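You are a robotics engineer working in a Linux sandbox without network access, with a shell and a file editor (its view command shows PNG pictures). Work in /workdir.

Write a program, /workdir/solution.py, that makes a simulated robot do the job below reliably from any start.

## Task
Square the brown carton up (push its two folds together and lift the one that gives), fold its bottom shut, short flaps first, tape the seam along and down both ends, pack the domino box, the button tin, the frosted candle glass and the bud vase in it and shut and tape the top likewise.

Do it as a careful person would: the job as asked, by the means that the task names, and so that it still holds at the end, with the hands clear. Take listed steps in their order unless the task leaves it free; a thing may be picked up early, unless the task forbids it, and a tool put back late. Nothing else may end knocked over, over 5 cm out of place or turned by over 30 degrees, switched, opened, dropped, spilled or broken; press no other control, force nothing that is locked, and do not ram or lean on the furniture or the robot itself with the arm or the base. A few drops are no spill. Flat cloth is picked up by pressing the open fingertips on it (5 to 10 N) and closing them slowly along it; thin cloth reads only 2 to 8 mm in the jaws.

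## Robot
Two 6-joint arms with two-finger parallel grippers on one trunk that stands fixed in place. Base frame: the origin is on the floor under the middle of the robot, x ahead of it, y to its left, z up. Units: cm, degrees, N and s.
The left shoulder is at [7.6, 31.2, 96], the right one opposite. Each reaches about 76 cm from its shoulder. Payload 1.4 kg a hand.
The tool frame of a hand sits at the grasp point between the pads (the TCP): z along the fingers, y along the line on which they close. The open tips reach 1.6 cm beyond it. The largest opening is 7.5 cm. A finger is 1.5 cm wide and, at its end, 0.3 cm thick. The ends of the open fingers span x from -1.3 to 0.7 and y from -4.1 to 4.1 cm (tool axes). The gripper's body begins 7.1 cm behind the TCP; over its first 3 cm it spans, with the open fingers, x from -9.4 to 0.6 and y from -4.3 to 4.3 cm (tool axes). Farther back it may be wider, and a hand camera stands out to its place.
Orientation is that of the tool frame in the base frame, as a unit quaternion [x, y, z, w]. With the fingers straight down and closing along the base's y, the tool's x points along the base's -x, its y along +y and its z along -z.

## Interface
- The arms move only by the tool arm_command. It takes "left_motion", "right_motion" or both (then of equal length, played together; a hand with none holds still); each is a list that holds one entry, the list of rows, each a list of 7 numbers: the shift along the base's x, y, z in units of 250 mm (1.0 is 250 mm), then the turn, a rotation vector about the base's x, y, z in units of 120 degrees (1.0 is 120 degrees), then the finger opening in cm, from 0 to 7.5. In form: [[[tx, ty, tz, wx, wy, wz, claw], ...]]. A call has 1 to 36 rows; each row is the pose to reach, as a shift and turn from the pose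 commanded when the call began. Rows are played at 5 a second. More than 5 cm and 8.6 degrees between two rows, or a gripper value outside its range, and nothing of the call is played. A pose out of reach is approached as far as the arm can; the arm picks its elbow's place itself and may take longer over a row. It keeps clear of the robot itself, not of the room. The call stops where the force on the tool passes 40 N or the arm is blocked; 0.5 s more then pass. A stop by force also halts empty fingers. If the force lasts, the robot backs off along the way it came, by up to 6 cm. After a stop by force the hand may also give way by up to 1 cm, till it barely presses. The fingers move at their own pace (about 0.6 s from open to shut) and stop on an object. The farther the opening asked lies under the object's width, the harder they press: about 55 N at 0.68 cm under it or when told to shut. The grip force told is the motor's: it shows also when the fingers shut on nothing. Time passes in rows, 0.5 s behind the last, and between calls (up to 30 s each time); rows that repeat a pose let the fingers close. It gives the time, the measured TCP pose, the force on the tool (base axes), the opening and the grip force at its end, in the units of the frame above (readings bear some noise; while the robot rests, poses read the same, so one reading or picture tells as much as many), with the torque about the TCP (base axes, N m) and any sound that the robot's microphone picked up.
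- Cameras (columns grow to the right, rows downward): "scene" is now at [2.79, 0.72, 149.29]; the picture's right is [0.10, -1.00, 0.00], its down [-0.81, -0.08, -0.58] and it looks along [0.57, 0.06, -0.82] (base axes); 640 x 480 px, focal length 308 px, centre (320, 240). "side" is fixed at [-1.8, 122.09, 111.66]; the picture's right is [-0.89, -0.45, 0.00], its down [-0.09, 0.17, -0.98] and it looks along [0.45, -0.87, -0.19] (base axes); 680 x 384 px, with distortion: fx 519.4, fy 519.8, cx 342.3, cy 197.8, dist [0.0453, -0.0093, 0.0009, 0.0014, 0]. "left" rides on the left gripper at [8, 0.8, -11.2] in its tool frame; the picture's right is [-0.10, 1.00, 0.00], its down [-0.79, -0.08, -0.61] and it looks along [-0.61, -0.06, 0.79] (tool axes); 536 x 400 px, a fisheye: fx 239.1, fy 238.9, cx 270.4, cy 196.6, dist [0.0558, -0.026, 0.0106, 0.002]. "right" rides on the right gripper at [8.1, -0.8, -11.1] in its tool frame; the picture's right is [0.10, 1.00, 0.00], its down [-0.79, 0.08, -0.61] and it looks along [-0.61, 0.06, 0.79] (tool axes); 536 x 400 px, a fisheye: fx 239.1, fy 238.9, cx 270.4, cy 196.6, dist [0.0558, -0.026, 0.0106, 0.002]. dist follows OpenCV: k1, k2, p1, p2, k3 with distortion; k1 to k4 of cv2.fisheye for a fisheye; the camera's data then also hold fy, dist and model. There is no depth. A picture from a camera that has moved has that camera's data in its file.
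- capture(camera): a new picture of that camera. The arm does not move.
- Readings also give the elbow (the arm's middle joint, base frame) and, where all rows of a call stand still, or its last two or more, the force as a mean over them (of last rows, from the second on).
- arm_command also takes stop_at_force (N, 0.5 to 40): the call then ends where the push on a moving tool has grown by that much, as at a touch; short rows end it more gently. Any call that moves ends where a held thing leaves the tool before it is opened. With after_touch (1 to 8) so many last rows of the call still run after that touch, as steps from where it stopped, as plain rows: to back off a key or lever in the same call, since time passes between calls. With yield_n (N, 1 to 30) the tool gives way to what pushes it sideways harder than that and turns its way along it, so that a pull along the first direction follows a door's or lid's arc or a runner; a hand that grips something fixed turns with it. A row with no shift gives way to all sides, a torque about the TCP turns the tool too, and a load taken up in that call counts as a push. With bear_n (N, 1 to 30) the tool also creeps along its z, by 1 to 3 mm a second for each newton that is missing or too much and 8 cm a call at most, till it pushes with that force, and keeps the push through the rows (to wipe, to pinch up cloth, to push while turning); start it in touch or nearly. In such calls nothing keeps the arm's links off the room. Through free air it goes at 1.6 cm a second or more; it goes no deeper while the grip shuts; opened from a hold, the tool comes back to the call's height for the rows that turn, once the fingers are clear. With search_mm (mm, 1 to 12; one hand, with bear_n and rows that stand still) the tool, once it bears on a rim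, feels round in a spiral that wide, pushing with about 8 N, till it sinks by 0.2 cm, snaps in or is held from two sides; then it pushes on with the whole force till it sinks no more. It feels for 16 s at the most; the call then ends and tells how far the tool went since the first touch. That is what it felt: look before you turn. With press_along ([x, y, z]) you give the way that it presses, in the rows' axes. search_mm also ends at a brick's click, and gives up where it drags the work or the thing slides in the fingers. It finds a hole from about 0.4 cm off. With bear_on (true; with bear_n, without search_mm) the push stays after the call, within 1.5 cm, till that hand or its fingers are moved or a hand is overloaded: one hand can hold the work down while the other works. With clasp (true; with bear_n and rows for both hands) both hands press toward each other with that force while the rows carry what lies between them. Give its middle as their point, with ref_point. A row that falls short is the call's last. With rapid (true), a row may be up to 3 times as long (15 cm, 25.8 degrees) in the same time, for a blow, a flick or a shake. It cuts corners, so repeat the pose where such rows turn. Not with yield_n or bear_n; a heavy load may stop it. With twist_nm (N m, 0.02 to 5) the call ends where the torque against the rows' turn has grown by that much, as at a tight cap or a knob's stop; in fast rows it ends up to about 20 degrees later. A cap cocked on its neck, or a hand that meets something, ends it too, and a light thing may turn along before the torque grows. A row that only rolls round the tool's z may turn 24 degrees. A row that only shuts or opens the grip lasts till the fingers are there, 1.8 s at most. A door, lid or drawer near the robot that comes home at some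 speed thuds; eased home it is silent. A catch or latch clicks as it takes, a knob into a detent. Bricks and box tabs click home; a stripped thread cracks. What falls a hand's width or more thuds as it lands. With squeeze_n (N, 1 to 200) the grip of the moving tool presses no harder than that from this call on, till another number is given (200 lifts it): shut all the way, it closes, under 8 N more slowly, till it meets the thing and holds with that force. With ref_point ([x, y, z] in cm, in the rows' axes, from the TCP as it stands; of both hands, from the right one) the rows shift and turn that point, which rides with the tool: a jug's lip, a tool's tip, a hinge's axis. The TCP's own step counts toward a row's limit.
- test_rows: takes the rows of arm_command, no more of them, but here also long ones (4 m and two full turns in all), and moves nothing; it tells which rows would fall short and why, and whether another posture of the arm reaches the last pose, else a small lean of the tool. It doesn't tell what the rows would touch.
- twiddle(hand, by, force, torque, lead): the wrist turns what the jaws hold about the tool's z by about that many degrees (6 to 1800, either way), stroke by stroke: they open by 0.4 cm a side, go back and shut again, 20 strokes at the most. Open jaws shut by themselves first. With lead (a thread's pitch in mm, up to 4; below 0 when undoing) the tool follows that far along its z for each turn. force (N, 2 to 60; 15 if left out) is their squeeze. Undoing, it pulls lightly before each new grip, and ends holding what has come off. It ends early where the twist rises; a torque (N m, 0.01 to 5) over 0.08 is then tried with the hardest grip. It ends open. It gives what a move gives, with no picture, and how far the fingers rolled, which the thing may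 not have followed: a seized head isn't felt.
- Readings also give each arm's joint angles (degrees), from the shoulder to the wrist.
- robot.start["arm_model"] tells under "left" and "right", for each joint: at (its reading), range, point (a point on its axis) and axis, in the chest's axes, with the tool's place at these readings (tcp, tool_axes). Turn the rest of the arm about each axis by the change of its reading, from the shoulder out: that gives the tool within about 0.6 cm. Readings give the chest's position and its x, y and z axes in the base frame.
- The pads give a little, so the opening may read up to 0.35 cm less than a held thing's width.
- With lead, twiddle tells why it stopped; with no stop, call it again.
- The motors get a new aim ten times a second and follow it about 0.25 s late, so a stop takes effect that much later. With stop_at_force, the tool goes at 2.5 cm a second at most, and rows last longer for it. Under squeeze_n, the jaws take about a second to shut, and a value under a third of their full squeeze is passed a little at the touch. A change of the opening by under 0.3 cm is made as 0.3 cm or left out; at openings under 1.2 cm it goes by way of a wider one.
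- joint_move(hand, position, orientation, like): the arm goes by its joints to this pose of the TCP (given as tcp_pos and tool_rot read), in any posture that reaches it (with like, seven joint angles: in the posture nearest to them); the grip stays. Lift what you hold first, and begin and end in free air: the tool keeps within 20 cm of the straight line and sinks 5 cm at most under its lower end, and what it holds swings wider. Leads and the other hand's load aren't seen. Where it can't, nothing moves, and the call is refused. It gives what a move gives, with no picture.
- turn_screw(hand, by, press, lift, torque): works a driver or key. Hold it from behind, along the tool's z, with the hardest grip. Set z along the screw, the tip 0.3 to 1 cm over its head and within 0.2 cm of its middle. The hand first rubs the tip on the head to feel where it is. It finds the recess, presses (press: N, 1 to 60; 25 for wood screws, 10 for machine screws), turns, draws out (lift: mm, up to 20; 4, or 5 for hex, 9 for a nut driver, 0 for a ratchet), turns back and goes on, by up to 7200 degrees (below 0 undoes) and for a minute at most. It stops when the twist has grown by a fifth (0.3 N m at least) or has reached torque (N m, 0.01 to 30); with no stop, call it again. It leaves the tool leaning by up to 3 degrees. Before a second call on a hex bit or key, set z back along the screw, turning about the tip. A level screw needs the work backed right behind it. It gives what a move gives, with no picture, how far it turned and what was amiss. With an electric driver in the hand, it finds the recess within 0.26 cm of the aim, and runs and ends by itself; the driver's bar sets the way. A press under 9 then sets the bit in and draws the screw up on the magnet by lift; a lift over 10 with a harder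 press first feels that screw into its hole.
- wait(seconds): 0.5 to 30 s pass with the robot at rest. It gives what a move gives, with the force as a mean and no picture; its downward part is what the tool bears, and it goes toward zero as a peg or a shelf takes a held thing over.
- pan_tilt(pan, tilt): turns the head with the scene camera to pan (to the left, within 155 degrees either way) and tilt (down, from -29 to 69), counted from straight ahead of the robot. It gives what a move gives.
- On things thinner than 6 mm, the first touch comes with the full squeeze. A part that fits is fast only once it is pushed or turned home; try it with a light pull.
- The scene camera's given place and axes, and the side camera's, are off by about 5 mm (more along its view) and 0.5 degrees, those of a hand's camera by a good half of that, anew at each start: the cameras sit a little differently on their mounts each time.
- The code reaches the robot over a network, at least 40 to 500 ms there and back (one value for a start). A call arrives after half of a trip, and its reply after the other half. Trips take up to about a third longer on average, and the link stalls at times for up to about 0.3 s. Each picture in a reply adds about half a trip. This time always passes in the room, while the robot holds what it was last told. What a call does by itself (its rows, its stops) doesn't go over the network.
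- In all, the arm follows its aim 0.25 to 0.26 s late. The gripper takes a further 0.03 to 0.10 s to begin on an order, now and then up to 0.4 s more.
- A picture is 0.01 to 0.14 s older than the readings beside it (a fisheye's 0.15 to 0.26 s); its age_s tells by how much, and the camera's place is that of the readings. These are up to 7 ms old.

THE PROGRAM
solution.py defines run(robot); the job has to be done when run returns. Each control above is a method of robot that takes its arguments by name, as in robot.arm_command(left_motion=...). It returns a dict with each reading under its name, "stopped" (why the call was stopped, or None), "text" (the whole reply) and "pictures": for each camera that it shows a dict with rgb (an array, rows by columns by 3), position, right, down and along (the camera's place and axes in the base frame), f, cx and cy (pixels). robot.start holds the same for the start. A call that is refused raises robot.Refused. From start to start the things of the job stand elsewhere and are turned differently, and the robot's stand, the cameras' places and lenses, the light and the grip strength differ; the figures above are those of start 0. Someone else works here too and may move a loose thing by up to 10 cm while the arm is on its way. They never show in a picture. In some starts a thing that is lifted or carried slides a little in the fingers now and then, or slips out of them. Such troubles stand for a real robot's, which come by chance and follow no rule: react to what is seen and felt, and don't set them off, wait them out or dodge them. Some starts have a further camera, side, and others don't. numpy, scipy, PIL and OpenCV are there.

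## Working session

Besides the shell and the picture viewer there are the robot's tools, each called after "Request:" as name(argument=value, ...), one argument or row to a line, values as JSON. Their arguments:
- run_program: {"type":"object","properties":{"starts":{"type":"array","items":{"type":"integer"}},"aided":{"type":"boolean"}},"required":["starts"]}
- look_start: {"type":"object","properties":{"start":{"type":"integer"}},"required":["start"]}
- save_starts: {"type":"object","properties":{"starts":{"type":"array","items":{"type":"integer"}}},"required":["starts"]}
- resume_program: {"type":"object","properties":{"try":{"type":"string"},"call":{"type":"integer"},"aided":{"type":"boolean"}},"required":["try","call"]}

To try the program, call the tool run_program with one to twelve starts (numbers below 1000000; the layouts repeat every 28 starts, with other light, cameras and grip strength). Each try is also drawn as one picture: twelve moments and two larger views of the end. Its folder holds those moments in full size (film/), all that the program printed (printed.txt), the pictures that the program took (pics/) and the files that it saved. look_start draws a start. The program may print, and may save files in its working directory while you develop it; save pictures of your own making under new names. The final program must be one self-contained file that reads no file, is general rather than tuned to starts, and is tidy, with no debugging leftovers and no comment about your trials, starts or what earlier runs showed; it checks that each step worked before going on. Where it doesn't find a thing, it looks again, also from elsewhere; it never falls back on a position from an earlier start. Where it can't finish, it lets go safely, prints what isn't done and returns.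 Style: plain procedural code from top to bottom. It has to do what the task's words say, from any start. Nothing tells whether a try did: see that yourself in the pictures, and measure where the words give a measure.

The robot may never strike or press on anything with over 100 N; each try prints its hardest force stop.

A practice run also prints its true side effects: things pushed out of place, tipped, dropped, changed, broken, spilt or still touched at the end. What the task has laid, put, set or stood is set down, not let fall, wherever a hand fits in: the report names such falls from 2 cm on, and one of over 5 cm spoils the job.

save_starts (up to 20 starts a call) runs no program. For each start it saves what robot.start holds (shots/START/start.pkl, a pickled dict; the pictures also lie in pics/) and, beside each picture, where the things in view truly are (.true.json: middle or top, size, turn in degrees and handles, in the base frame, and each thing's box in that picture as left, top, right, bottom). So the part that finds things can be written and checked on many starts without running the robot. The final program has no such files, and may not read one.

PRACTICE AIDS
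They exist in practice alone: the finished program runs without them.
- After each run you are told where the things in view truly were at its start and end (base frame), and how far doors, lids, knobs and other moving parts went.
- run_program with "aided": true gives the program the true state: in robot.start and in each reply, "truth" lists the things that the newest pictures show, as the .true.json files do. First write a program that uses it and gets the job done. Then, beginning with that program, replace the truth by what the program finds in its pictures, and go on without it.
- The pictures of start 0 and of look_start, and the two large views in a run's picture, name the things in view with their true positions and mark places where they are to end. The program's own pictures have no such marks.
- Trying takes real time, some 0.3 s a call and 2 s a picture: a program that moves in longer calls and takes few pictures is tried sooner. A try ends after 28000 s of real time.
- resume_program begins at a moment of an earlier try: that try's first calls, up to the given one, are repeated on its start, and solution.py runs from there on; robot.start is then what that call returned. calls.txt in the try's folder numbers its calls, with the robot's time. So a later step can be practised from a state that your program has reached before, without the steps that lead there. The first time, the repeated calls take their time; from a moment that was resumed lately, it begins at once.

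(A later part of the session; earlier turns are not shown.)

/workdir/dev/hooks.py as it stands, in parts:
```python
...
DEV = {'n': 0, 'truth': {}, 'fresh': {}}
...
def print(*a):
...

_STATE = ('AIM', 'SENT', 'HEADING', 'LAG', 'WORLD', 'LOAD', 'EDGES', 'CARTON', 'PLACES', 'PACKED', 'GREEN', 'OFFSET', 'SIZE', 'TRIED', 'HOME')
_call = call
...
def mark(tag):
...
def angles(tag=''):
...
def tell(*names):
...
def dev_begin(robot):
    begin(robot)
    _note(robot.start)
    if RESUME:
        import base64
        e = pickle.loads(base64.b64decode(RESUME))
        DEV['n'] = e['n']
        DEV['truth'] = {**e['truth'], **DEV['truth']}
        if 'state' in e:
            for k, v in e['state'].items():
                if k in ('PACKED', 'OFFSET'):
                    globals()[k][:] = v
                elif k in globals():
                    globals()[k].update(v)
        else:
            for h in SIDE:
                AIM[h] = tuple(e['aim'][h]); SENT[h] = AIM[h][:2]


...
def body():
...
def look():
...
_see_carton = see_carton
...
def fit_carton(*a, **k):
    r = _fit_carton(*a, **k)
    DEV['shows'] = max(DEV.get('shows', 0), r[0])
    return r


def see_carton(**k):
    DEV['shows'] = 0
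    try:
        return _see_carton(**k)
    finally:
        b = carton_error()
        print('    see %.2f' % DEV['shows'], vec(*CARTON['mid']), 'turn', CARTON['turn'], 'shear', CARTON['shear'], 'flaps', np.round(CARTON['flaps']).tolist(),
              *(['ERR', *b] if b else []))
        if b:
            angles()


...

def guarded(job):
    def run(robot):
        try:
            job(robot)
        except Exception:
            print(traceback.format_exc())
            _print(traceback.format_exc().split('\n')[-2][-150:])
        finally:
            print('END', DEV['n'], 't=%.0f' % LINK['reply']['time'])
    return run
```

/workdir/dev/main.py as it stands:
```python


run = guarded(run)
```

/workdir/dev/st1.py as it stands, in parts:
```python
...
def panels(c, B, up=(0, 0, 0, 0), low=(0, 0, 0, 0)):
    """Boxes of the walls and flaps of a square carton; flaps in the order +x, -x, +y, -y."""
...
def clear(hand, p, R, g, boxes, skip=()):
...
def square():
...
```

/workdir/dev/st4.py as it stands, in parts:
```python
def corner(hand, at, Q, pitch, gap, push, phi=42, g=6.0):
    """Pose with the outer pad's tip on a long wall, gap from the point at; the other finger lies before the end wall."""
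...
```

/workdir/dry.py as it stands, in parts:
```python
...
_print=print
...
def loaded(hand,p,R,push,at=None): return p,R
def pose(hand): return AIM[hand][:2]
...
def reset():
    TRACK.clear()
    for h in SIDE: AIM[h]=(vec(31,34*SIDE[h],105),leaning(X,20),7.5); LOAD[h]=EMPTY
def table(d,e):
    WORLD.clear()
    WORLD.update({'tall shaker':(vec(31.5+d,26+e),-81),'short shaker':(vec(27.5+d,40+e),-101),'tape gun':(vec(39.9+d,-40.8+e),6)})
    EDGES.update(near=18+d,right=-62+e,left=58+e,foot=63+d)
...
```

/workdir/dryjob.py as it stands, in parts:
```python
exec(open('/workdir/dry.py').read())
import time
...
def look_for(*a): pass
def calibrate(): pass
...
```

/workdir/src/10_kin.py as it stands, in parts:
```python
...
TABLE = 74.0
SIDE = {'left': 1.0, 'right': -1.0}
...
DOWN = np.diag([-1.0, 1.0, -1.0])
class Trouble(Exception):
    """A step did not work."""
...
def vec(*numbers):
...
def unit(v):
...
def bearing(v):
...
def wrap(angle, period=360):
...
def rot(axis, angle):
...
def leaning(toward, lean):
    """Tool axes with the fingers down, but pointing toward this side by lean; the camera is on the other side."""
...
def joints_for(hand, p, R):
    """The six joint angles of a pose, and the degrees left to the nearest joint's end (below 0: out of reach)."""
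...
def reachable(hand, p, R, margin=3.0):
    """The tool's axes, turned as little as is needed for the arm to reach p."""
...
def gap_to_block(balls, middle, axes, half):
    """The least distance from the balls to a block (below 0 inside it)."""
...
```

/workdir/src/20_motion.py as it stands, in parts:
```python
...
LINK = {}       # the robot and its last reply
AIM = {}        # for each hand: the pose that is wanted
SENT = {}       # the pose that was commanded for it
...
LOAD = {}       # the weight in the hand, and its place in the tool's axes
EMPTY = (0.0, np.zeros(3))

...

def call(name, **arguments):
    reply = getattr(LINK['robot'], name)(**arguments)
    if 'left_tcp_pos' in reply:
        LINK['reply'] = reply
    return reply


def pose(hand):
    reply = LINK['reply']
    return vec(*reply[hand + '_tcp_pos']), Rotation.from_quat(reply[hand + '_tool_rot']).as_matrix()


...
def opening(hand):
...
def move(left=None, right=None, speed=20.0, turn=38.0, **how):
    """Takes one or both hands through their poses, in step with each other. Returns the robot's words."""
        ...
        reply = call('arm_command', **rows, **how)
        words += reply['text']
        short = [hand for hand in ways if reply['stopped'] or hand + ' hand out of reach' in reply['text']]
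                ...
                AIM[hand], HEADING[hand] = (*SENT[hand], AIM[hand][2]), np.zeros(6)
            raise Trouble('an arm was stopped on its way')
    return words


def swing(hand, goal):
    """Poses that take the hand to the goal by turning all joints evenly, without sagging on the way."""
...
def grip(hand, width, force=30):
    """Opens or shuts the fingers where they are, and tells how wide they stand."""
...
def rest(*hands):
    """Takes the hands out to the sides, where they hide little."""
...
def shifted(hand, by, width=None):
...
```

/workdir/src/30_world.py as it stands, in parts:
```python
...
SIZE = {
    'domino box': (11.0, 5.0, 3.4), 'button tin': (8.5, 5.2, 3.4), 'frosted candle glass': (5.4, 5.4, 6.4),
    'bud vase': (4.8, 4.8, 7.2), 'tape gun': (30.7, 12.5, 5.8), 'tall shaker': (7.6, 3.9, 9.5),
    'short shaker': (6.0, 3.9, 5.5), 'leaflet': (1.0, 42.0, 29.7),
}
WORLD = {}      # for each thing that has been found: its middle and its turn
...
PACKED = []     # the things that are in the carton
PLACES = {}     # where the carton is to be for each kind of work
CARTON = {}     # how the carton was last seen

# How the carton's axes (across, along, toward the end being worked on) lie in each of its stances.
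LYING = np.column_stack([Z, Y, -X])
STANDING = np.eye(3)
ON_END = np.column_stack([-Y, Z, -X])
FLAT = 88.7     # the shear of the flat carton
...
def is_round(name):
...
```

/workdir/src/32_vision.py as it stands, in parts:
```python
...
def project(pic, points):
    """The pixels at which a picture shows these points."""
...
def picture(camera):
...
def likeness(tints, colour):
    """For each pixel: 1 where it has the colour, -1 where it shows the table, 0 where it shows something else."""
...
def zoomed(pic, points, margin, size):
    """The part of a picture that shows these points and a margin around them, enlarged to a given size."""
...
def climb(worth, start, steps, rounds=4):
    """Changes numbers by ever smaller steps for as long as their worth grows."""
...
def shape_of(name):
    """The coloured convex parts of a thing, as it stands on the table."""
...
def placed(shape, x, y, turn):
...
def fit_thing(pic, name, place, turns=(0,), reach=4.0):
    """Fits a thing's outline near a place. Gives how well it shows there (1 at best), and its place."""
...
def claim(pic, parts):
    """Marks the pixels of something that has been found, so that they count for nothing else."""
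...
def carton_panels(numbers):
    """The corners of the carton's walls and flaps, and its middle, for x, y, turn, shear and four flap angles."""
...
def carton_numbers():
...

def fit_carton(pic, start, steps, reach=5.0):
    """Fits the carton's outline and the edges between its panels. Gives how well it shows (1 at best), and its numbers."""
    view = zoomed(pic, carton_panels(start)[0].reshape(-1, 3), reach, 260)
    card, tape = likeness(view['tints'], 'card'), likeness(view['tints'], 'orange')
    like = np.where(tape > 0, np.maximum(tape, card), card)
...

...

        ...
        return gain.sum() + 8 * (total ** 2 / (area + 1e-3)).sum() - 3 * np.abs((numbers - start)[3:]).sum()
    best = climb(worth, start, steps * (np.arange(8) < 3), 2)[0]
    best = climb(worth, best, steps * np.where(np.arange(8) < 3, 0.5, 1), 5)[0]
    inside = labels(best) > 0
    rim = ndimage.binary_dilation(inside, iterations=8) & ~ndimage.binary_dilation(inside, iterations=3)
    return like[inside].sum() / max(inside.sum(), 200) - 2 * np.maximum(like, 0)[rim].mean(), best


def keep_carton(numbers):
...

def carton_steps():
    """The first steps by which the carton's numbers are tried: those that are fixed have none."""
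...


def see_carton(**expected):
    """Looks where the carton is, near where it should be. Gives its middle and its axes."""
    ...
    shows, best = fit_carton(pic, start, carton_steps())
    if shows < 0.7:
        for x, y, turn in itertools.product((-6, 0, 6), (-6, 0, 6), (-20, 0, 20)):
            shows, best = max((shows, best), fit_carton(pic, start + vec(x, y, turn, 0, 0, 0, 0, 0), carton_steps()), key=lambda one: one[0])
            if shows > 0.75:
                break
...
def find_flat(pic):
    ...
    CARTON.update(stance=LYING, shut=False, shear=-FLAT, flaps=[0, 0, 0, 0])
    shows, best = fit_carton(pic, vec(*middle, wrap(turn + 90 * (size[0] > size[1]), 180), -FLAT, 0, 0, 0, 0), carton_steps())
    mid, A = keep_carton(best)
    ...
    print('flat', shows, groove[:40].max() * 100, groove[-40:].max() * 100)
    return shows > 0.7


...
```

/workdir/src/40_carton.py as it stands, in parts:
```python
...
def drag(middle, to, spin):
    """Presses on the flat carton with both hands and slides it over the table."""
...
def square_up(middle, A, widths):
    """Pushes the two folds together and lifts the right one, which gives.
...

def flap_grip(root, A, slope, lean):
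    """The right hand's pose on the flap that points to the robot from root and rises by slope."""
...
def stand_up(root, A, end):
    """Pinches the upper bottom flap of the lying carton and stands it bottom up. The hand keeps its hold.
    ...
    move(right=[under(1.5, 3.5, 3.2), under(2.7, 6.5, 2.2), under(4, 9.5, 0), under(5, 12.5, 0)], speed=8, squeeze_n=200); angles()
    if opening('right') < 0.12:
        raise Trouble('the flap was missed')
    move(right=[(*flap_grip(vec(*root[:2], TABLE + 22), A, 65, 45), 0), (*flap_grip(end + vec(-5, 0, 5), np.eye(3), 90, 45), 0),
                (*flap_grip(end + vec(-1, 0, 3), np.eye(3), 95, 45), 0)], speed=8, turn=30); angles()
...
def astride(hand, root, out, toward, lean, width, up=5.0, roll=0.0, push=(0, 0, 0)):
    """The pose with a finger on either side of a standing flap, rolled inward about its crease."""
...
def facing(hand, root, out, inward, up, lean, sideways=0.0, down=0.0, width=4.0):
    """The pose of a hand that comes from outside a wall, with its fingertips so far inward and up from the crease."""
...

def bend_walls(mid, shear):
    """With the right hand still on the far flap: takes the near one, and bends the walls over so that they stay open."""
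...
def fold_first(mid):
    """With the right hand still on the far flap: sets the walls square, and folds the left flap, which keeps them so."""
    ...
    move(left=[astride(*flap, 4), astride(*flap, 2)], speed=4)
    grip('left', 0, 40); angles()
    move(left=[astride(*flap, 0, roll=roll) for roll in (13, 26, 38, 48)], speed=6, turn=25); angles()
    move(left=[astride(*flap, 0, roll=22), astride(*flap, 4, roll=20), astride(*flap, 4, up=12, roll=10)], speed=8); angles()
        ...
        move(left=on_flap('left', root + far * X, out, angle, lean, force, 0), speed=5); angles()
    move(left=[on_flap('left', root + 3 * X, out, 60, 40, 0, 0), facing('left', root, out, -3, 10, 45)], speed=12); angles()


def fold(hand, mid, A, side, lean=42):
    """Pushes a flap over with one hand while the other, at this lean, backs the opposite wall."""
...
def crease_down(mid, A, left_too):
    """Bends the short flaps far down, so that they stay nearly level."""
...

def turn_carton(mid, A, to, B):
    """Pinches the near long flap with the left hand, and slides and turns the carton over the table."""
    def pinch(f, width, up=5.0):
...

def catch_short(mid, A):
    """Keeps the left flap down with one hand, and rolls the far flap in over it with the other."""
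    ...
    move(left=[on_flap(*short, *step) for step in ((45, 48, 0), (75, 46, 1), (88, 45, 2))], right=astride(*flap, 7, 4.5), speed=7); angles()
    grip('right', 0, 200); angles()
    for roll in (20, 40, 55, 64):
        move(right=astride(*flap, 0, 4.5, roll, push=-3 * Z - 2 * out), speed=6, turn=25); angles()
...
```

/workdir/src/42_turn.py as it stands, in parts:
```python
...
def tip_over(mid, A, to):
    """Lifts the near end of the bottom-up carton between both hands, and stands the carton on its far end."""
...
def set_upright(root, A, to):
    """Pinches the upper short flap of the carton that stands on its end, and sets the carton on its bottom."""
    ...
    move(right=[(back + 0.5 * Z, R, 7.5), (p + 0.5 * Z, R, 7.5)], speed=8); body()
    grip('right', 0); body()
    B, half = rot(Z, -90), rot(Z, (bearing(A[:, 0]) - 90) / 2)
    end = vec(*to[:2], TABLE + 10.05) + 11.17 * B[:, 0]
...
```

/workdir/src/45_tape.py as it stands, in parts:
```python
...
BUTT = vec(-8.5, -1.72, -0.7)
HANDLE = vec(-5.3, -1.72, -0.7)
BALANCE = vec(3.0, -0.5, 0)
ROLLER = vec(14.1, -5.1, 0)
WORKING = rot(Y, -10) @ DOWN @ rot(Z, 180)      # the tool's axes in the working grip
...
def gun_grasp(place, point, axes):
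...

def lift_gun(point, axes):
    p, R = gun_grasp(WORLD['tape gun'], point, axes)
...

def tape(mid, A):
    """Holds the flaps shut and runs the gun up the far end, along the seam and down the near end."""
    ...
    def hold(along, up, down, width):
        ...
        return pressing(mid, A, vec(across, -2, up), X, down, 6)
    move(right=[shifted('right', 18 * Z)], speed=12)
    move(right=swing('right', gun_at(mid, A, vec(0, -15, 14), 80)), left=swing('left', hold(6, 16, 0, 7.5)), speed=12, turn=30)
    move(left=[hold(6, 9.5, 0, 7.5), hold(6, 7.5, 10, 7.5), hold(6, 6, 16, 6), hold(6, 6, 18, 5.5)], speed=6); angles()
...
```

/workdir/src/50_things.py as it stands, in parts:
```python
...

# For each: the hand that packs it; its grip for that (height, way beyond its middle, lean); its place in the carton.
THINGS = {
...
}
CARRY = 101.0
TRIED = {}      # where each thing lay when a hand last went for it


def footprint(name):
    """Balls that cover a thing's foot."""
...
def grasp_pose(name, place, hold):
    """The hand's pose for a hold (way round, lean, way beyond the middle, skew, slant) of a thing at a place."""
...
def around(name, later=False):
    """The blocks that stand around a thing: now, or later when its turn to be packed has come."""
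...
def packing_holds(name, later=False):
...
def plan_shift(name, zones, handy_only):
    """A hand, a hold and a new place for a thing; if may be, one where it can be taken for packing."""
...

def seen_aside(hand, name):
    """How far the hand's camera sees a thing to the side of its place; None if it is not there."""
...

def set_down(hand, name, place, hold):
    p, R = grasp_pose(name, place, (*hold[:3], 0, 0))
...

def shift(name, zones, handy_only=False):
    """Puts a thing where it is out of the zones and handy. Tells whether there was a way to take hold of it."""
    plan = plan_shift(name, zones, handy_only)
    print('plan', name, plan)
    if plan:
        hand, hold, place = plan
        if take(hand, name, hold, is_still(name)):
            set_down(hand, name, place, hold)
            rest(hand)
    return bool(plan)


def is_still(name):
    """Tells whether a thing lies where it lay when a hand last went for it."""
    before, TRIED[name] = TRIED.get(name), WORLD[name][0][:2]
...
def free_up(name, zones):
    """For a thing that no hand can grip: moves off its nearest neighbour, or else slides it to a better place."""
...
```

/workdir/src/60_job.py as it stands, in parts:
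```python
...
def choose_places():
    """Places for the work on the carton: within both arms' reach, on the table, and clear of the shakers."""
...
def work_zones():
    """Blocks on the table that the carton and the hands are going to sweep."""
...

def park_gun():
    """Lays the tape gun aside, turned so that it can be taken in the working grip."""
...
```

```bash
cd /workdir && cp -r src src_100
python - <<'EOF'
import re
def sub(path, old, new, count=1):
    s=open(path).read()
    assert old in s, (path, old[:60])
    open(path,'w').write(s.replace(old,new,count))
def subfn(path, name, new):
    s=open(path).read()
    m=re.search(r'^def %s\(.*?(?=^def |^# -----|^[A-Z_]+ = |\Z)'%name, s, re.S|re.M)
    assert m, name
    open(path,'w').write(s[:m.start()]+(new.strip('\n')+'\n\n\n' if new else '')+s[m.end():])
open('/workdir/ed.py','w').write('''import re
def sub(path, old, new, count=1):
    path='/workdir/src/'+path if not path.startswith('/') else path
    s=open(path).read()
    assert old in s, (path, old[:60])
    open(path,'w').write(s.replace(old,new,count))
def subfn(path, name, new):
    path='/workdir/src/'+path if not path.startswith('/') else path
    s=open(path).read()
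    m=re.search(r'^def %s\\(.*?(?=^def |^# -----|^[A-Z_]+ = |\\Z)'%name, s, re.S|re.M)
    assert m, name
    last=m.end()==len(s)
    s=s[:m.start()]+(new.strip('\\n')+'\\n\\n\\n' if new else '')+s[m.end():]
    open(path,'w').write(s.rstrip('\\n')+'\\n')
''')
EOF
cat > /tmp/e1.py <<'EOF'
import sys; sys.path.insert(0,'/workdir')
from ed import *
subfn('20_motion.py','call','''
def call(name, **arguments):
    robot = LINK['robot']
    try:
        reply = getattr(robot, name)(**arguments)
    except robot.Refused as refusal:
        raise Trouble(f'the robot refused: {refusal}')
    if 'left_tcp_pos' in reply:
        LINK['reply'] = reply
    return reply
''')
subfn('20_motion.py','tips','')
sub('20_motion.py',"raise Trouble('an arm was stopped on its way')","raise Trouble(reply['stopped'] or 'a pose was out of reach')")
sub('20_motion.py',"EMPTY = (0.0","TAKEN = {}      # the pose at which the hand took that weight up\nEMPTY = (0.0")
sub('30_world.py',"CARTON = {}     # how the carton was last seen\n","CARTON = {}     # how the carton was last seen\nGUESSES = []    # how it may have become since\n")

# ---- vision of the carton
sub('32_vision.py','''Gives how well it shows (1 at best), and its numbers."""
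    view = zoomed(pic, carton_panels''','''Gives how much of the picture that explains, how well it shows (1 at best), and its numbers."""
    view = zoomed(pic, carton_panels''')
sub('32_vision.py','''"""Fits the carton's outline and the edges between its panels. Gives''','''"""Fits the carton's outline and the edges between its panels.

    Gives''')
sub('32_vision.py',"def fit_carton(pic, start, steps, reach=5.0):","def fit_carton(pic, start):")
sub('32_vision.py',"carton_panels(start)[0].reshape(-1, 3), reach, 260)","carton_panels(start)[0].reshape(-1, 3), 6, 260)")
sub('32_vision.py','''    best = climb(worth, start, steps * (np.arange(8) < 3), 2)[0]
    best = climb(worth, best, steps * np.where(np.arange(8) < 3, 0.5, 1), 5)[0]
''','''    locked = abs(CARTON['shear']) > 80 or CARTON['shut'] or max(CARTON['flaps'][2:]) > 70
    best = climb(worth, start, vec(2, 2, 6, 0, 0, 0, 0, 0), 2)[0]
    best, value = climb(worth, best, vec(1, 1, 3, 0 if locked else 6, *[12 * CARTON['stance'][2, 2]] * 4), 5)
''')
sub('32_vision.py',"    return like[inside].sum() / max(inside.sum(), 200) - 2 * np.maximum(like, 0)[rim].mean(), best",
"    shows = like[inside].sum() / max(inside.sum(), 200) - 2 * np.maximum(like, 0)[rim].sum() / max(rim.sum(), 1)\n    return value * (pic['f'] / view['f']) ** 2, shows, best")
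subfn('32_vision.py','carton_steps','''
def expect(**changes):
    """Notes what the next step is to make of the carton."""
    GUESSES.append(dict(GUESSES[-1] if GUESSES else CARTON, **changes))
''')
subfn('32_vision.py','see_carton','''
def see_carton():
    """Looks whether the carton is as it was or as expected, if need be farther around. Gives its middle and its axes."""
    pic, guesses, fits = picture('scene'), GUESSES + [dict(CARTON)], []
    for off in sorted(itertools.product((0, -7, 7), (0, -7, 7), (0, -25, 25)), key=np.count_nonzero):
        for guess in guesses:
            CARTON.update(guess)
            fits.append((*fit_carton(pic, carton_numbers() + vec(*off, 0, 0, 0, 0, 0)), guess))
        _, shows, numbers, guess = max(fits, key=lambda fit: fit[0])
        if shows > 0.85:
            break
    if shows < 0.65:
        CARTON.update(guesses[-1])
        raise Trouble('the carton is not to be made out')
    CARTON.update(guess)
    GUESSES.clear()
    return keep_carton(numbers)
''')
sub('32_vision.py',"shows, best = fit_carton(pic, vec(*middle, wrap(turn + 90 * (size[0] > size[1]), 180), -FLAT, 0, 0, 0, 0), carton_steps())",
 "_, shows, best = fit_carton(pic, vec(*middle, wrap(turn + 90 * (size[0] > size[1]), 180), -FLAT, 0, 0, 0, 0))")
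sub('32_vision.py',"    return shows > 0.7\n","    if shows < 0.7:\n        CARTON.clear()\n    return bool(CARTON)\n")

# ---- carton handling
subfn('40_carton.py','bend_walls','''
def take_far_flap(root, A, end):
    """Pinches the far flap of the carton that stands bottom up, and slides it into place. The hand keeps its hold."""
    p, R = flap_grip(root, A, 90, 45)
    ajar = p + 1.5 * A[:, 0]
    move(right=swing('right', (ajar + 8 * Z, R, 7.5)))
    move(right=[(ajar, R, 7.5), (p, R, 3)], speed=7)
    pinch('right', 200)
    move(right=(*flap_grip(end, np.eye(3), 91, 45), 0), speed=6, turn=25)


def bend_walls(mid, shear):
    """With the right hand still on the far flap: takes the near one, and bends the walls over so that they stay open.

    The left hand goes in at the flap's middle, where the tube is wide, and opens it as it slides toward the corner."""
    def holds(shear, force=0.0, width=0.0, along=6.0, lean=42, up=4.5):
        across, push = 7.67 * rot(Z, shear) @ X, force * rot(Z, shear) @ Y
        return dict(left=astride('left', mid - across + vec(0, along, 5.1), -X, -Y, lean, width, up, push=-push),
                    right=(*loaded('right', *flap_grip(mid + across + 4.9 * Z, np.eye(3), 91, 45), push), 0))

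    def go(*steps, **how):
        move(**{hand: [holds(*step)[hand] for step in steps] for hand in SIDE}, **how); angles()
    move(left=swing('left', holds(shear, 0, 7.5, -0.5, 25, 11)['left']))
    go((shear, 0, 7.5, -0.5, 25), speed=8)
    go((max(shear, -48), 0, 2.6, 0, 25), (-32, 0, 1.6, 4, 36), (-28, 0, 1.6), speed=6)
    pinch('left', 200)
    go((-25, 2), (-10, 3), (10, 4), (28, 5), (45, 5), speed=5)
    go((30, 2), (15, 0), (0, 0), speed=5)
    grip('left', 5)
    move(left=holds(0, 0, 5, up=12)['left'], speed=10); angles()
''')
sub('40_carton.py','''def flap_grip(''','''def pinch(hand, force):
    """Shuts the fingers on one layer of card."""
    width = grip(hand, 0, force); angles()
    if not 0.12 < width < 0.55:
        raise Trouble('a flap was missed')


def flap_grip(''')
sub('40_carton.py',"""    if opening('right') < 0.12:
        raise Trouble('the flap was missed')
""","    pinch('right', 200)\n")
sub('40_carton.py',"    grip('left', 0, 40); angles()\n    move(left=[astride(*flap, 0, roll","    pinch('left', 40)\n    move(left=[astride(*flap, 0, roll")
sub('40_carton.py',"    grip('left', 0, 40); angles()\n","    pinch('left', 40)\n")
sub('40_carton.py',"    grip('right', 0, 200); angles()\n","    pinch('right', 200)\n")
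s=open('/workdir/src/40_carton.py').read()
a=s.index('def turn_carton'); b=s.index('def catch_short')
s=s[:a]+re.sub(r"pinch\((?!'left')",'on_way(',s[a:b])+s[b:]
open('/workdir/src/40_carton.py','w').write(s)
sub('40_carton.py',"""facing('left', root, out, -3, 10, 45)], speed=12); angles()
""","""facing('left', root, out, -3, 10, 45)], speed=12); angles()
    grip('right', 4)
    move(right=shifted('right', vec(0, -5, 6)), speed=12)
""")
sub('42_turn.py',"    grip('right', 0); body()\n","    pinch('right', 30); body()\n")
EOF
python /tmp/e1.py && sed -n '/def turn_carton/,/def catch_short/p' src/40_carton.py
```

```text
def turn_carton(mid, A, to, B):
    """Pinches the near long flap with the left hand, and slides and turns the carton over the table."""
    def on_way(f, width, up=5.0):
        Q = turned(f * rotvec(B @ A.T)) @ A
        root, out = hinge(mid + f * (to - mid), Q, -X)
        return astride('left', root + 4 * Q[:, 1], out, -Q[:, 1], 42, width, up)
    move(left=swing('left', on_way(0, 7, 11)))
    move(left=on_way(0, 7, 4), speed=8)
    pinch('left', 40)
    move(left=[on_way(f, 0, 4.2) for f in (0.25, 0.5, 0.75, 1)], speed=8, turn=25); angles()
    grip('left', 5); angles()
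    move(left=on_way(1, 5, 12), speed=10)


def catch_short(mid, A):
```

```bash
cd /workdir && cat > /tmp/e2.py <<'EOF'
import sys; sys.path.insert(0,'/workdir')
from ed import *
T='50_things.py'
for n in ('hover','rise','seen_aside','take','set_down','is_still'): subfn(T,n,'')
sub(T,"CARRY = 101.0\nTRIED = {}      # where each thing lay when a hand last went for it\n","")
s=open('/workdir/src/'+T).read()
a=s.index('# For each: the hand'); b=s.index('def footprint')
s=s[:a].rstrip('\n')+'\n\n'+s[b:]
open('/workdir/src/'+T,'w').write(s)
subfn(T,'shift','''
def shift(name, zones, handy_only=False):
    """Puts a thing where it is out of the zones and handy. Tells whether there was a way to take hold of it."""
    plan = plan_shift(name, zones, handy_only)
    print('plan', name, plan)
    if plan:
        hand, hold, place = plan
        take(hand, name, *grasp_pose(name, WORLD[name], hold))
        rise(hand, 0)
        set_down(hand, *grasp_pose(name, place, (*hold[:3], 0, 0)))
        WORLD[name] = (place[0], 0 if is_round(name) else place[1])
        rest(hand)
    return bool(plan)
''')
subfn(T,'prepare','')
subfn(T,'pack','')
subfn(T,'put_in','''
def put_in(name, mid, A):
    """Sets the thing in the hand down in the carton. The hand goes in and out through the middle of the opening."""
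    thing = THINGS[name]
    hand, (across, along) = thing['hand'], thing['place']
    ahead, width = -SIDE[hand] * A[:, 1], opening(hand) + 0.9
    slant = rot(A[:, 1], -np.sign(across) * 12)
    R = slant @ leaning(ahead, thing['lean'])
    p = vec(*mid[:2], TABLE + 1.15 + thing['height']) + A @ vec(across - np.sign(across) * 0.3, along, 0) + thing['beyond'] * ahead
    entry = p + ahead * (6.2 - (p - mid) @ ahead) - 0.5 * across * A[:, 0]
    top = vec(*entry[:2], TABLE + 19.5 + thing['height'])
    move(**{hand: swing(hand, (top + 2 * Z, R, 0)) + [(top, R, 0)]}, speed=15)
    angles(); tell(name)
    move(**{hand: [(vec(*entry[:2], TABLE + 13 + thing['height']), R, 0), (entry + 6 * Z, R, 0), (p + 4 * Z, R, 0)]}, speed=8)
    angles(); tell(name)
    move(**{hand: (p - 0.7 * Z, R, 0)}, speed=4)
    angles(); tell(name)
    if pose(hand)[0][2] > p[2] + 2:
        raise Trouble(f'the {name} does not go down to the bottom of the carton')
    LOAD[hand] = EMPTY
    del WORLD[name]
    PACKED.append(name)
    grip(hand, width)
    move(**{hand: [(p + 3.5 * slant[:, 2], R, width), (entry + 7 * Z, R, width), (top, R, width)]}, speed=8)
    angles(); tell(name)
''')
open('/workdir/src/35_hands.py','w').write('''

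# ---------------------------------------------------------------- taking things and setting them down

# For each thing: the hand that packs it; its grip for that (height, way beyond its middle, lean); its place in the carton.
THINGS = {
    'domino box': dict(hand='left', height=2.6, beyond=4.3, lean=25, place=(3.5, 0.5)),
    'button tin': dict(hand='left', height=2.6, beyond=3.0, lean=25, place=(-3.4, -0.8)),
    'bud vase': dict(hand='right', height=6.8, beyond=0.0, lean=48, place=(3.0, 9.1)),
    'frosted candle glass': dict(hand='right', height=4.6, beyond=0.0, lean=45, place=(-3.0, 7.6)),
}
# The width that the fingers read, their squeeze, the weight, and how far ahead of the thing's middle that bears.
HANDLING = {
    'domino box': (4.85, 30, 1.8, 0), 'button tin': (5.05, 30, 1.0, 0), 'bud vase': (2.55, 30, 1.0, 0),
    'frosted candle glass': (5.25, 30, 1.0, 0), 'tape gun': (2.1, 200, 5.5, 3),
}
CARRY = 101.0
TRIED = {}      # where each thing lay when a hand last went for it


def hover(hand, p, R, width):
    """A pose at carrying height over p, drawn in toward the shoulder as far as the arm's reach asks."""
    p = vec(*p[:2], max(CARRY, p[2]))
    inward = unit(vec(6, 30 * SIDE[hand], p[2]) - p)
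    for _ in range(20):
        if joints_for(hand, p, R)[0][2] > 40:
            break
        p = p + inward
    return p, reachable(hand, p, R), width


def rise(hand, width):
    """Lifts the hand straight up, and on to carrying height."""
    p, R, _ = AIM[hand]
    move(**{hand: (p + 3 * Z, R, width)}, speed=8)
    move(**{hand: [(p + 9 * Z, reachable(hand, p + 9 * Z, R), width), hover(hand, p + 9 * Z, R, width)]}, speed=15)


def seen_aside(hand, name):
    """How far the hand's camera sees a thing to the side of its place; None if it is not there."""
    pic = picture(hand)
    if 'leaflet' in WORLD:
        claim(pic, placed(shape_of('leaflet'), *WORLD['leaflet'][0], WORLD['leaflet'][1]))
    shows, (middle, turn) = fit_thing(pic, name, WORLD[name], reach=5)
    across = unit(pose(hand)[1][:2, 1])
    off = middle - WORLD[name][0][:2]
    print('hand sees', name, shows * 10, off, turn - WORLD[name][1])
    if shows > 0.25 and abs(off @ across) < 2 and np.linalg.norm(off) < 3.5 and abs(turn - WORLD[name][1]) < 15:
        return vec(*across, 0) * (off @ across)
    return None


def take(hand, name, p, R):
    """Takes hold of a thing. The hand's camera has to see it there, unless it has lain there since the last try."""
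    (middle, turn), (width, squeeze, weight, ahead) = WORLD[name], HANDLING[name]
    before, TRIED[name] = TRIED.get(name, vec(0, 0)), middle[:2]
    over = vec(*p[:2], TABLE + SIZE[name][2] + 3)
    move(**{hand: swing(hand, hover(hand, p, R, 7.5)) + [(over + 2 * Z, R, 7.5), (over, R, 7.5)]})
    aside = seen_aside(hand, name)
    if aside is None and np.linalg.norm(before - middle[:2]) > 1:
        raise Trouble(f'the {name} is not where it was')
    aside = 0 * Z if aside is None else 0.6 * aside
    move(**{hand: [(over + aside - Z, R, 7.5), (p + aside, R, 7.5)]}, speed=6)
    grip(hand, 0, squeeze)
    print('width', name, opening(hand) * 10); tell(name)
    if abs(opening(hand) - width) > 0.7:
        raise Trouble(f'the {name} was missed')
    TAKEN[hand] = (p + aside, R)
    LOAD[hand] = (weight, R.T @ (vec(*middle[:2], p[2]) + ahead * rot(Z, turn) @ X - p))


def release(hand, p, R):
    """Lowers the thing in the hand the last bit, and lets go when the table bears it."""
    move(**{hand: (p + 3 * Z, R, 0)}, speed=10, turn=30)
    move(**{hand: (p, R, 0)}, speed=4)
    LOAD[hand] = EMPTY
    move(**{hand: (p - 0.2 * Z, R, 0)})
    grip(hand, 7.5)
    rise(hand, 7.5)


def set_down(hand, p, R):
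    move(**{hand: swing(hand, hover(hand, p, R, 0)) + [(p + 9 * Z, reachable(hand, p + 9 * Z, R), 0)]}, speed=15, turn=35)
    release(hand, p, R)


def withdraw():
    """After a mishap: backs both hands off, puts back what one of them still carries, and takes them out to the sides."""
    ways = {}
    for hand in SIDE:
        LOAD[hand] = LOAD[hand] if opening(hand) > 1.2 else EMPTY
        (p, R), empty = pose(hand), LOAD[hand] is EMPTY
        width, back = min(opening(hand) + 2.2, 7.5) * empty, p + 2 * Z - 2.5 * R[:, 2]
        top = hover(hand, vec(*back[:2], 104 if empty else min(p[2] + 14, 116)), R, width)
        ways[hand] = [(p, R, width)] * 4 + [(back, R, width), (vec(*back[:2], (back[2] + top[0][2]) / 2), R, width), top]
    move(**ways, speed=10)
    for hand in SIDE:
        if LOAD[hand] is not EMPTY:
            set_down(hand, *TAKEN[hand])
    rest('left', 'right')
''')
G='45_tape.py'
subfn(G,'lift_gun',''); subfn(G,'lay_gun','')
sub(G,"BALANCE = vec(3.0, -0.5, 0)\n","")
sub(G,"def tape(mid, A):",'''def tape_missing(mid, A):
    """How many cm of the seam and of the near end show no tape."""
    pic = picture('scene')
    line = [(0, along, 5.6) for along in np.arange(-10.5, 10.6, 0.5)] + [(0, 11.4, up) for up in np.arange(2, 4.6, 0.5)]
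    pixels = project(pic, mid + (np.array(line)[:, None] + np.arange(-1.0, 1.1, 0.5)[:, None] * X) @ A.T).astype(np.float32)
    tape = cv2.remap(likeness(pic['tints'], 'orange').astype(np.float32), pixels[..., 0], pixels[..., 1], cv2.INTER_LINEAR)
    print('tape', ''.join('%d' % np.clip(5 * (v + 1), 0, 9) for v in tape.mean(1)))
    return 0.5 * (tape.mean(1) < 0.3).sum()


def tape(mid, A):''')
J='60_job.py'
s=open('/workdir/src/'+J).read()
s=s[:s.index('def park_gun')]+'''# Each of the following steps looks first. It tells that its work is done, or else it does the next part of it.

def survey():
    rest('left', 'right')
    call('pan_tilt', pan=0, tilt=55)
    look_for('carton', 'tape gun', 'tall shaker')
    choose_places(); print(PLACES)
    calibrate()
    look_for('carton', 'tape gun', *THINGS)
    butt = gun_grasp(WORLD['tape gun'], BUTT, DOWN)[0] + vec(1, -13, 0)
    turn = bearing(butt - vec(6, -30, 0)) + 78
    PLACES['gun ready'] = (butt - rot(Z, turn) @ BUTT, turn)
    return True


def move_gun(place):
    """Lays the tape gun where it can be taken in the working grip, or back where it came from."""
    look_for('tape gun')
    middle, turn = found = WORLD['tape gun']
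    to = PLACES.get(place, found)
    if np.linalg.norm(middle[:2] - to[0][:2]) < 3 and abs(wrap(turn - to[1])) < 12:
        return True
    take('right', 'tape gun', *gun_grasp(found, BUTT, DOWN))
    PLACES.setdefault('gun home', found)
    move(right=shifted('right', 4 * Z), speed=6)
    release('right', *gun_grasp(to, BUTT, DOWN))
    WORLD['tape gun'] = to
    rest('right')


def make_room():
    see_carton()
    look()
    zones = work_zones()
    in_the_way = [name for name in THINGS if min(gap_to_block(footprint(name), *zone) for zone in zones) < 1]
    if not in_the_way:
        return True
    if not any(shift(name, zones) for name in in_the_way) and not free_up(in_the_way[0], zones):
        raise Trouble(f'the {in_the_way[0]} cannot be moved')


def place_flat():
    mid, _ = see_carton()
    off, turn = PLACES['flat'][:2] - mid[:2], wrap(CARTON['turn'])
    if -2.5 < off[0] < 1.5 and abs(off[1]) < 1.5 and abs(turn) < 6:
        return True
    part = min(1.0, 38 / max(abs(turn), 1))
    to = vec(*(mid[:2] + part * off), TABLE)
    expect(mid=to, turn=turn * (1 - part))
    drag(vec(*mid[:2], TABLE), to, -part * turn)
    rest('left', 'right')


def prepare(name):
    """While the carton is still flat: puts a thing where it can be taken for packing, as far as that can be done."""
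    look_for(name)
    return packing_holds(name, later=True) or not (shift(name, work_zones(), handy_only=True) or free_up(name, work_zones()))


def open_carton(widths):
    """Squares the flat carton up, stands it bottom up, and folds the first short flap, which keeps it square."""
    mid, A = see_carton()
    shear, goal = CARTON['shear'], vec(*PLACES['folding'], TABLE + 12.6)
    across = 7.67 * rot(Z, shear) @ X
    if CARTON['stance'] is STANDING:
        if abs(shear) < 15 and CARTON['flaps'][2] > 30:
            return True
        take_far_flap(mid + A @ across + 5.1 * Z, A, goal + across + 5.1 * Z)
    elif shear > -70 and np.abs(mid - PLACES['flat'])[:2].max() < 7 and abs(wrap(CARTON['turn'])) < 20:
        expect(stance=STANDING, mid=goal, turn=0.0)
        stand_up(mid + A @ (LYING @ across - 5.1 * X), A, goal + across + 5.1 * Z)
    else:
        if place_flat():
            expect(mid=mid + 2 * A[:, 1], shear=-55.0)
            square_up(vec(*mid[:2], TABLE), A, next(widths))
            rest('left', 'right')
        return False
    expect(mid=goal, turn=0.0, shear=-5.0, flaps=[0, 0, 0, 0])
    if shear < -20:
        bend_walls(goal, shear); mark('bent')
    expect(flaps=[0, 0, 60, 0])
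    fold_first(goal)
    rest('left', 'right')


def in_place(mid, A, place, turn, slack):
    """Tells whether the standing carton is at a place; if not, it is brought there."""
    if np.linalg.norm(mid[:2] - place) < slack and abs(wrap(CARTON['turn'] - turn)) < 3 * slack:
        return True
    expect(mid=place, turn=turn)
    turn_carton(mid, A, vec(*place, mid[2]), rot(Z, turn))
    rest('left')
    return False


def shut_short_flaps():
    """Folds the short flaps in. At the top, things are under the left one, so a long flap has to keep it down."""
    mid, A = see_carton()
    (far, near, left, right), top = CARTON['flaps'], CARTON['shut']
    if min(left, right) > 70:
        CARTON.update(shear=-2.0)
        return True
    if not in_place(mid, A, PLACES['packing' if top else 'folding'], 0.0, 4.5):
        return False
    if left < 25:
        expect(flaps=[far, near, 50, right])
        fold('left', mid, A, Y)
    elif right < 25:
        expect(flaps=[far, near, left, 50])
        fold('right', mid, A, -Y, 30)
    elif right < 70 or not top:
        expect(flaps=[far, near, 55 if top else 87, 87])
        crease_down(mid, A, not top)
    else:
        expect(flaps=[28, near, 86, 86])
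        catch_short(mid, A)
    rest('left', 'right')


def shut_long_flaps():
    mid, A = see_carton()
    flaps, top = list(CARTON['flaps']), CARTON['shut']
    if min(flaps[:2]) > 36:
        return True
    if flaps[1] < 20 and not in_place(mid, A, *PLACES['top' if top else 'bottom'], 2.5):
        return False
    side = next(side for side in ((0, 1) if top else (1, 0)) if flaps[side] <= 36)
    flaps[side] = 49
    expect(flaps=flaps)
    fold(('left', 'right')[side], mid, A, (X, -X)[side])
    rest('left', 'right')


def seal(strokes):
    """Tapes the flaps shut. A stroke that leaves a gap is made once more."""
    mid, A = see_carton()
    if strokes and min(CARTON['flaps']) > 70:
        missing = tape_missing(mid, A)
        if missing < 1 or len(strokes) > 1:
            return True
    look_for('tape gun')
    take('right', 'tape gun', *gun_grasp(WORLD['tape gun'], HANDLE, WORKING))
    expect(flaps=[90, 90, 90, 90])
    tape(mid, A)
    strokes.append(mid)
    set_down('right', *TAKEN['right'])
    rest('left', 'right')


def turn_over():
    mid, A = see_carton()
    if CARTON['stance'] is ON_END:
        expect(stance=STANDING, mid=PLACES['packing'], turn=0.0)
        set_upright(mid + 11.17 * Z - 4.7 * A[:, 0], A, PLACES['packing'])
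    elif not CARTON['shut']:
        expect(stance=ON_END, shut=True, mid=PLACES['folding'] + vec(2, 2.5), turn=CARTON['turn'] - 90, flaps=[0, 0, 0, 0])
        tip_over(mid, A, PLACES['folding'] + vec(2, 2.5))
    else:
        return in_place(mid, A, PLACES['packing'], 0.0, 3.5)
    rest('left', 'right')


def pack(name):
    mid, A = see_carton()
    if name in PACKED or not in_place(mid, A, PLACES['packing'], 0.0, 4.5):
        return name in PACKED
    look_for(name)
    hand, holds = THINGS[name]['hand'], packing_holds(name)
    print('pack hold', holds[:1])
    if holds:
        take(hand, name, *grasp_pose(name, WORLD[name], holds[0][1]))
        rise(hand, 0)
        put_in(name, mid, A)
        rest(hand)
    elif not (shift(name, []) or free_up(name, [])):
        raise Trouble(f'there is no way to take hold of the {name}')


def insist(tries, step, *arguments):
    """Repeats a step till it finds its work done, and tells whether it did. After a mishap the hands let go first."""
    mishap = False
    for number in range(tries + 1):
        try:
            if mishap:
                withdraw()
            mishap = False
            if number < tries and step(*arguments):
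                return True
        except Trouble as trouble:
            print('Trouble:', trouble)
            mishap = True
    return False


def run(robot):
    dev_begin(robot)
    widths = itertools.cycle(((0.4, 1.3), (0.4, 1.05), (0.4, 1.55), (0.0, 1.3), (0.7, 1.3)))
    work = [('finding the things', 3, survey),
            ('laying the tape gun ready', 6, move_gun, 'gun ready'),
            ('making room', 12, make_room),
            ('sliding the flat carton into place', 8, place_flat),
            *[(f'laying the {name} ready', 6, prepare, name) for name in THINGS],
            ('making room', 6, make_room),
            ('squaring the carton up', 14, open_carton, widths),
            ('folding the short bottom flaps', 8, shut_short_flaps),
            ('folding the long bottom flaps', 8, shut_long_flaps),
            ('taping the bottom', 6, seal, []),
            ('turning the carton over', 8, turn_over),
            *[(f'packing the {name}', 9, pack, name) for name in THINGS],
            ('folding the short top flaps', 10, shut_short_flaps),
            ('folding the long top flaps', 8, shut_long_flaps),
            ('taping the top', 6, seal, [])]
    while work and insist(*work[0][1:]):
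        del work[0]
    undone = [task[0] for task in work]
    if not insist(6, move_gun, 'gun home'):
        undone.append('putting the tape gun back')
    print('Not done: ' + ', '.join(undone) if undone else 'The carton is packed and taped shut.')
'''
open('/workdir/src/'+J,'w').write(s)
sub(G,"    move(right=[shifted('right', 18 * Z)], speed=12)\n","    move(right=shifted('right', 4 * Z), speed=6)\n    move(right=shifted('right', 18 * Z), speed=12)\n")
EOF
python /tmp/e2.py && python - <<'EOF'
import sys; sys.path.insert(0,'/workdir')
from ed import *
H='/workdir/dev/hooks.py'
sub(H,"'TRIED', 'HOME')","'TRIED', 'TAKEN', 'GUESSES', 'STEP')\nSTEP = {'done': 0, 'at': 0}")
sub(H,"if k in ('PACKED', 'OFFSET'):","if k in ('PACKED', 'OFFSET', 'GUESSES'):")
sub(H,"        else:\n            for h in SIDE:\n                AIM[h] = tuple(e['aim'][h]); SENT[h] = AIM[h][:2]\n",
"""        STEP['at'] = 0
        for c in [CARTON] + GUESSES:
            if c:
                c['stance'] = next(s for s in (LYING, STANDING, ON_END) if np.allclose(s, c['stance']))
        for h in SIDE:
            LOAD[h] = LOAD[h] if LOAD[h][0] else EMPTY
""")
sub(H,"""    DEV['shows'] = max(DEV.get('shows', 0), r[0])
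""","""    DEV.setdefault('fits', []).append(r)
""")
sub(H,"""def see_carton(**k):
    DEV['shows'] = 0
    try:
        return _see_carton(**k)""","""def see_carton():
    DEV['fits'] = []
    try:
        return _see_carton()""")
sub(H,"""print('    see %.2f' % DEV['shows'], vec(*CARTON['mid'])""","""print('    see', *['%.0f/%.2f' % f[:2] for f in DEV['fits'][:3]], '(%d)' % len(DEV['fits']), vec(*CARTON['mid'])""")
sub(H,"def guarded(job):",'''_insist = insist


def insist(tries, step, *a):
    STEP['at'] += 1
    if STEP['at'] <= STEP['done']:
        return True
    if STEP['at'] > DEV.get('last', 99):
        raise SystemError('stop')
    def logged(*a):
        mark('%d %s %s' % (STEP['at'], step.__name__, a[0] if a and isinstance(a[0], str) else ''))
        try:
            return step(*a)
        except Trouble as t:
            _print('%s t=%.0f: %s' % (step.__name__, LINK['reply']['time'], str(t)[:70]))
            print('IN', ' '.join('%s:%d' % (f.name, f.lineno) for f in traceback.extract_tb(t.__traceback__)[1:-2]))
            raise
    ok = _insist(tries, logged, *a)
    if ok:
        STEP['done'] = STEP['at']
    else:
        _print('GAVE UP', step.__name__)
    return ok


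def guarded(job):''')
EOF
python build.py dev/main.py && cat dry.py | head -70
```

```text
"""kinematic dry run: perfect robot, records gaps"""
import glob,sys,inspect
from tl import truth,flat_of
exec(''.join(open(f).read() for f in sorted(glob.glob('/workdir/src/*.py'))))
np.set_printoptions(suppress=True,linewidth=200,precision=1)
_print=print
def nop(*a,**k): pass
angles=body=tell=mark=roll_log=snap=settle=print=nop
def true_aside(*a): return 0
TRACK=[]
def loaded(hand,p,R,push,at=None): return p,R
def pose(hand): return AIM[hand][:2]
def opening(hand): return max(AIM[hand][2],0.3)
def move(left=None,right=None,speed=20.,turn=38.,**how):
    tag=[f.function for f in inspect.stack(0)[1:5]]
    line=[f.lineno for f in inspect.stack(0)[1:3]]
    ways={h:w if isinstance(w,list) else [w] for h,w in (('left',left),('right',right)) if w}
    for k in range(max(map(len,ways.values()))):
        start=dict(AIM); goal={h:w[min(k,len(w)-1)] for h,w in ways.items()}
        n=int(max(rows_apart(start[h],goal[h],2.5,8) for h in ways)+.999) or 1
        for f in np.arange(1,n+1)/n:
            dev=0
            for h in ways:
                p,R=between(start[h],goal[h],f); Q=reachable(h,p,R); AIM[h]=(p,Q,goal[h][2])
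                dev=max(dev,np.linalg.norm(rotvec(Q@R.T)))
            TRACK.append((tag,dict(AIM),dev,dict(WORLD),LOAD['right'][0]>5,line))
    return ''
def gun_balls(p,R):
    pts=[(4.2+2.3*cos(a),0.9+2.3*sin(a),0,2.9) for a in range(0,360,45)]+[(u,-1.72,-0.7,1.8) for u in (-13.5,-11,-8,-5,-2)]
    pts+=[(14.1,-5.1,w,1.3) for w in (-1.7,0,1.7)]+[(12.9,-2.6,w,0.8) for w in (-1.7,1.7)]+[(10,-3,w,1.5) for w in (-1.7,1.5)]
    b=np.array(pts); b[:,:3]=p+(b[:,:3]-HANDLE)@(R@WORKING.T).T
    return b
def gun_lying(place):
    return gun_balls(*gun_grasp(place,HANDLE,WORKING))
def allballs(h,P): return np.vstack([hand_balls(h,*P[:2],P[2]),arm_balls(h,*P[:2])])
def bgap(a,b): return float((np.linalg.norm(a[:,None,:3]-b[None,:,:3],axis=2)-a[:,None,3]-b[None,:,3]).min())
def reset():
    TRACK.clear()
    for h in SIDE: AIM[h]=(vec(31,34*SIDE[h],105),leaning(X,20),7.5); LOAD[h]=EMPTY
def table(d,e):
    WORLD.clear()
    WORLD.update({'tall shaker':(vec(31.5+d,26+e),-81),'short shaker':(vec(27.5+d,40+e),-101),'tape gun':(vec(39.9+d,-40.8+e),6)})
    EDGES.update(near=18+d,right=-62+e,left=58+e,foot=63+d)
def rate(gun=False,lim=5,where=False):
    o={}
    def put(k,v,line):
        if k not in o or v<o[k][0]: o[k]=(v,line)
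    for tag,A,dev,W,held,line in TRACK:
        B={h:allballs(h,A[h]) for h in SIDE}
        if held and gun: B['right']=np.vstack([B['right'],gun_balls(*A['right'][:2])])
        b=np.vstack(list(B.values()))
        put('-dev',-dev,line); put('room',min(room(h,*A[h][:2]) for h in SIDE)+1.9,line)
        put('shaker',min(gap_to_block(b,*block_of(n)) for n in WORLD if 'shaker' in n),line)
        k=(b[:,2]<101)&(abs(b[:,1])<30)
        if k.any(): put('leaf',(((EDGES['foot']-b[k,0])*cos(30)+(b[k,2]-74)*sin(30))-b[k,3]).min(),line)
        if not gun: put('gun',bgap(b,gun_lying(W['tape gun'])),line)
        put('arms',bgap(B['left'],B['right']),line)
        put('trunk',min(gap_to_trunk(hand_balls(h,*A[h])) for h in SIDE),line)
    return ' '.join('%s %.1f%s'%(k,v,'@%d'%l[0] if where else '') for k,(v,l) in o.items() if v<(lim if k!='-dev' else -1))
```

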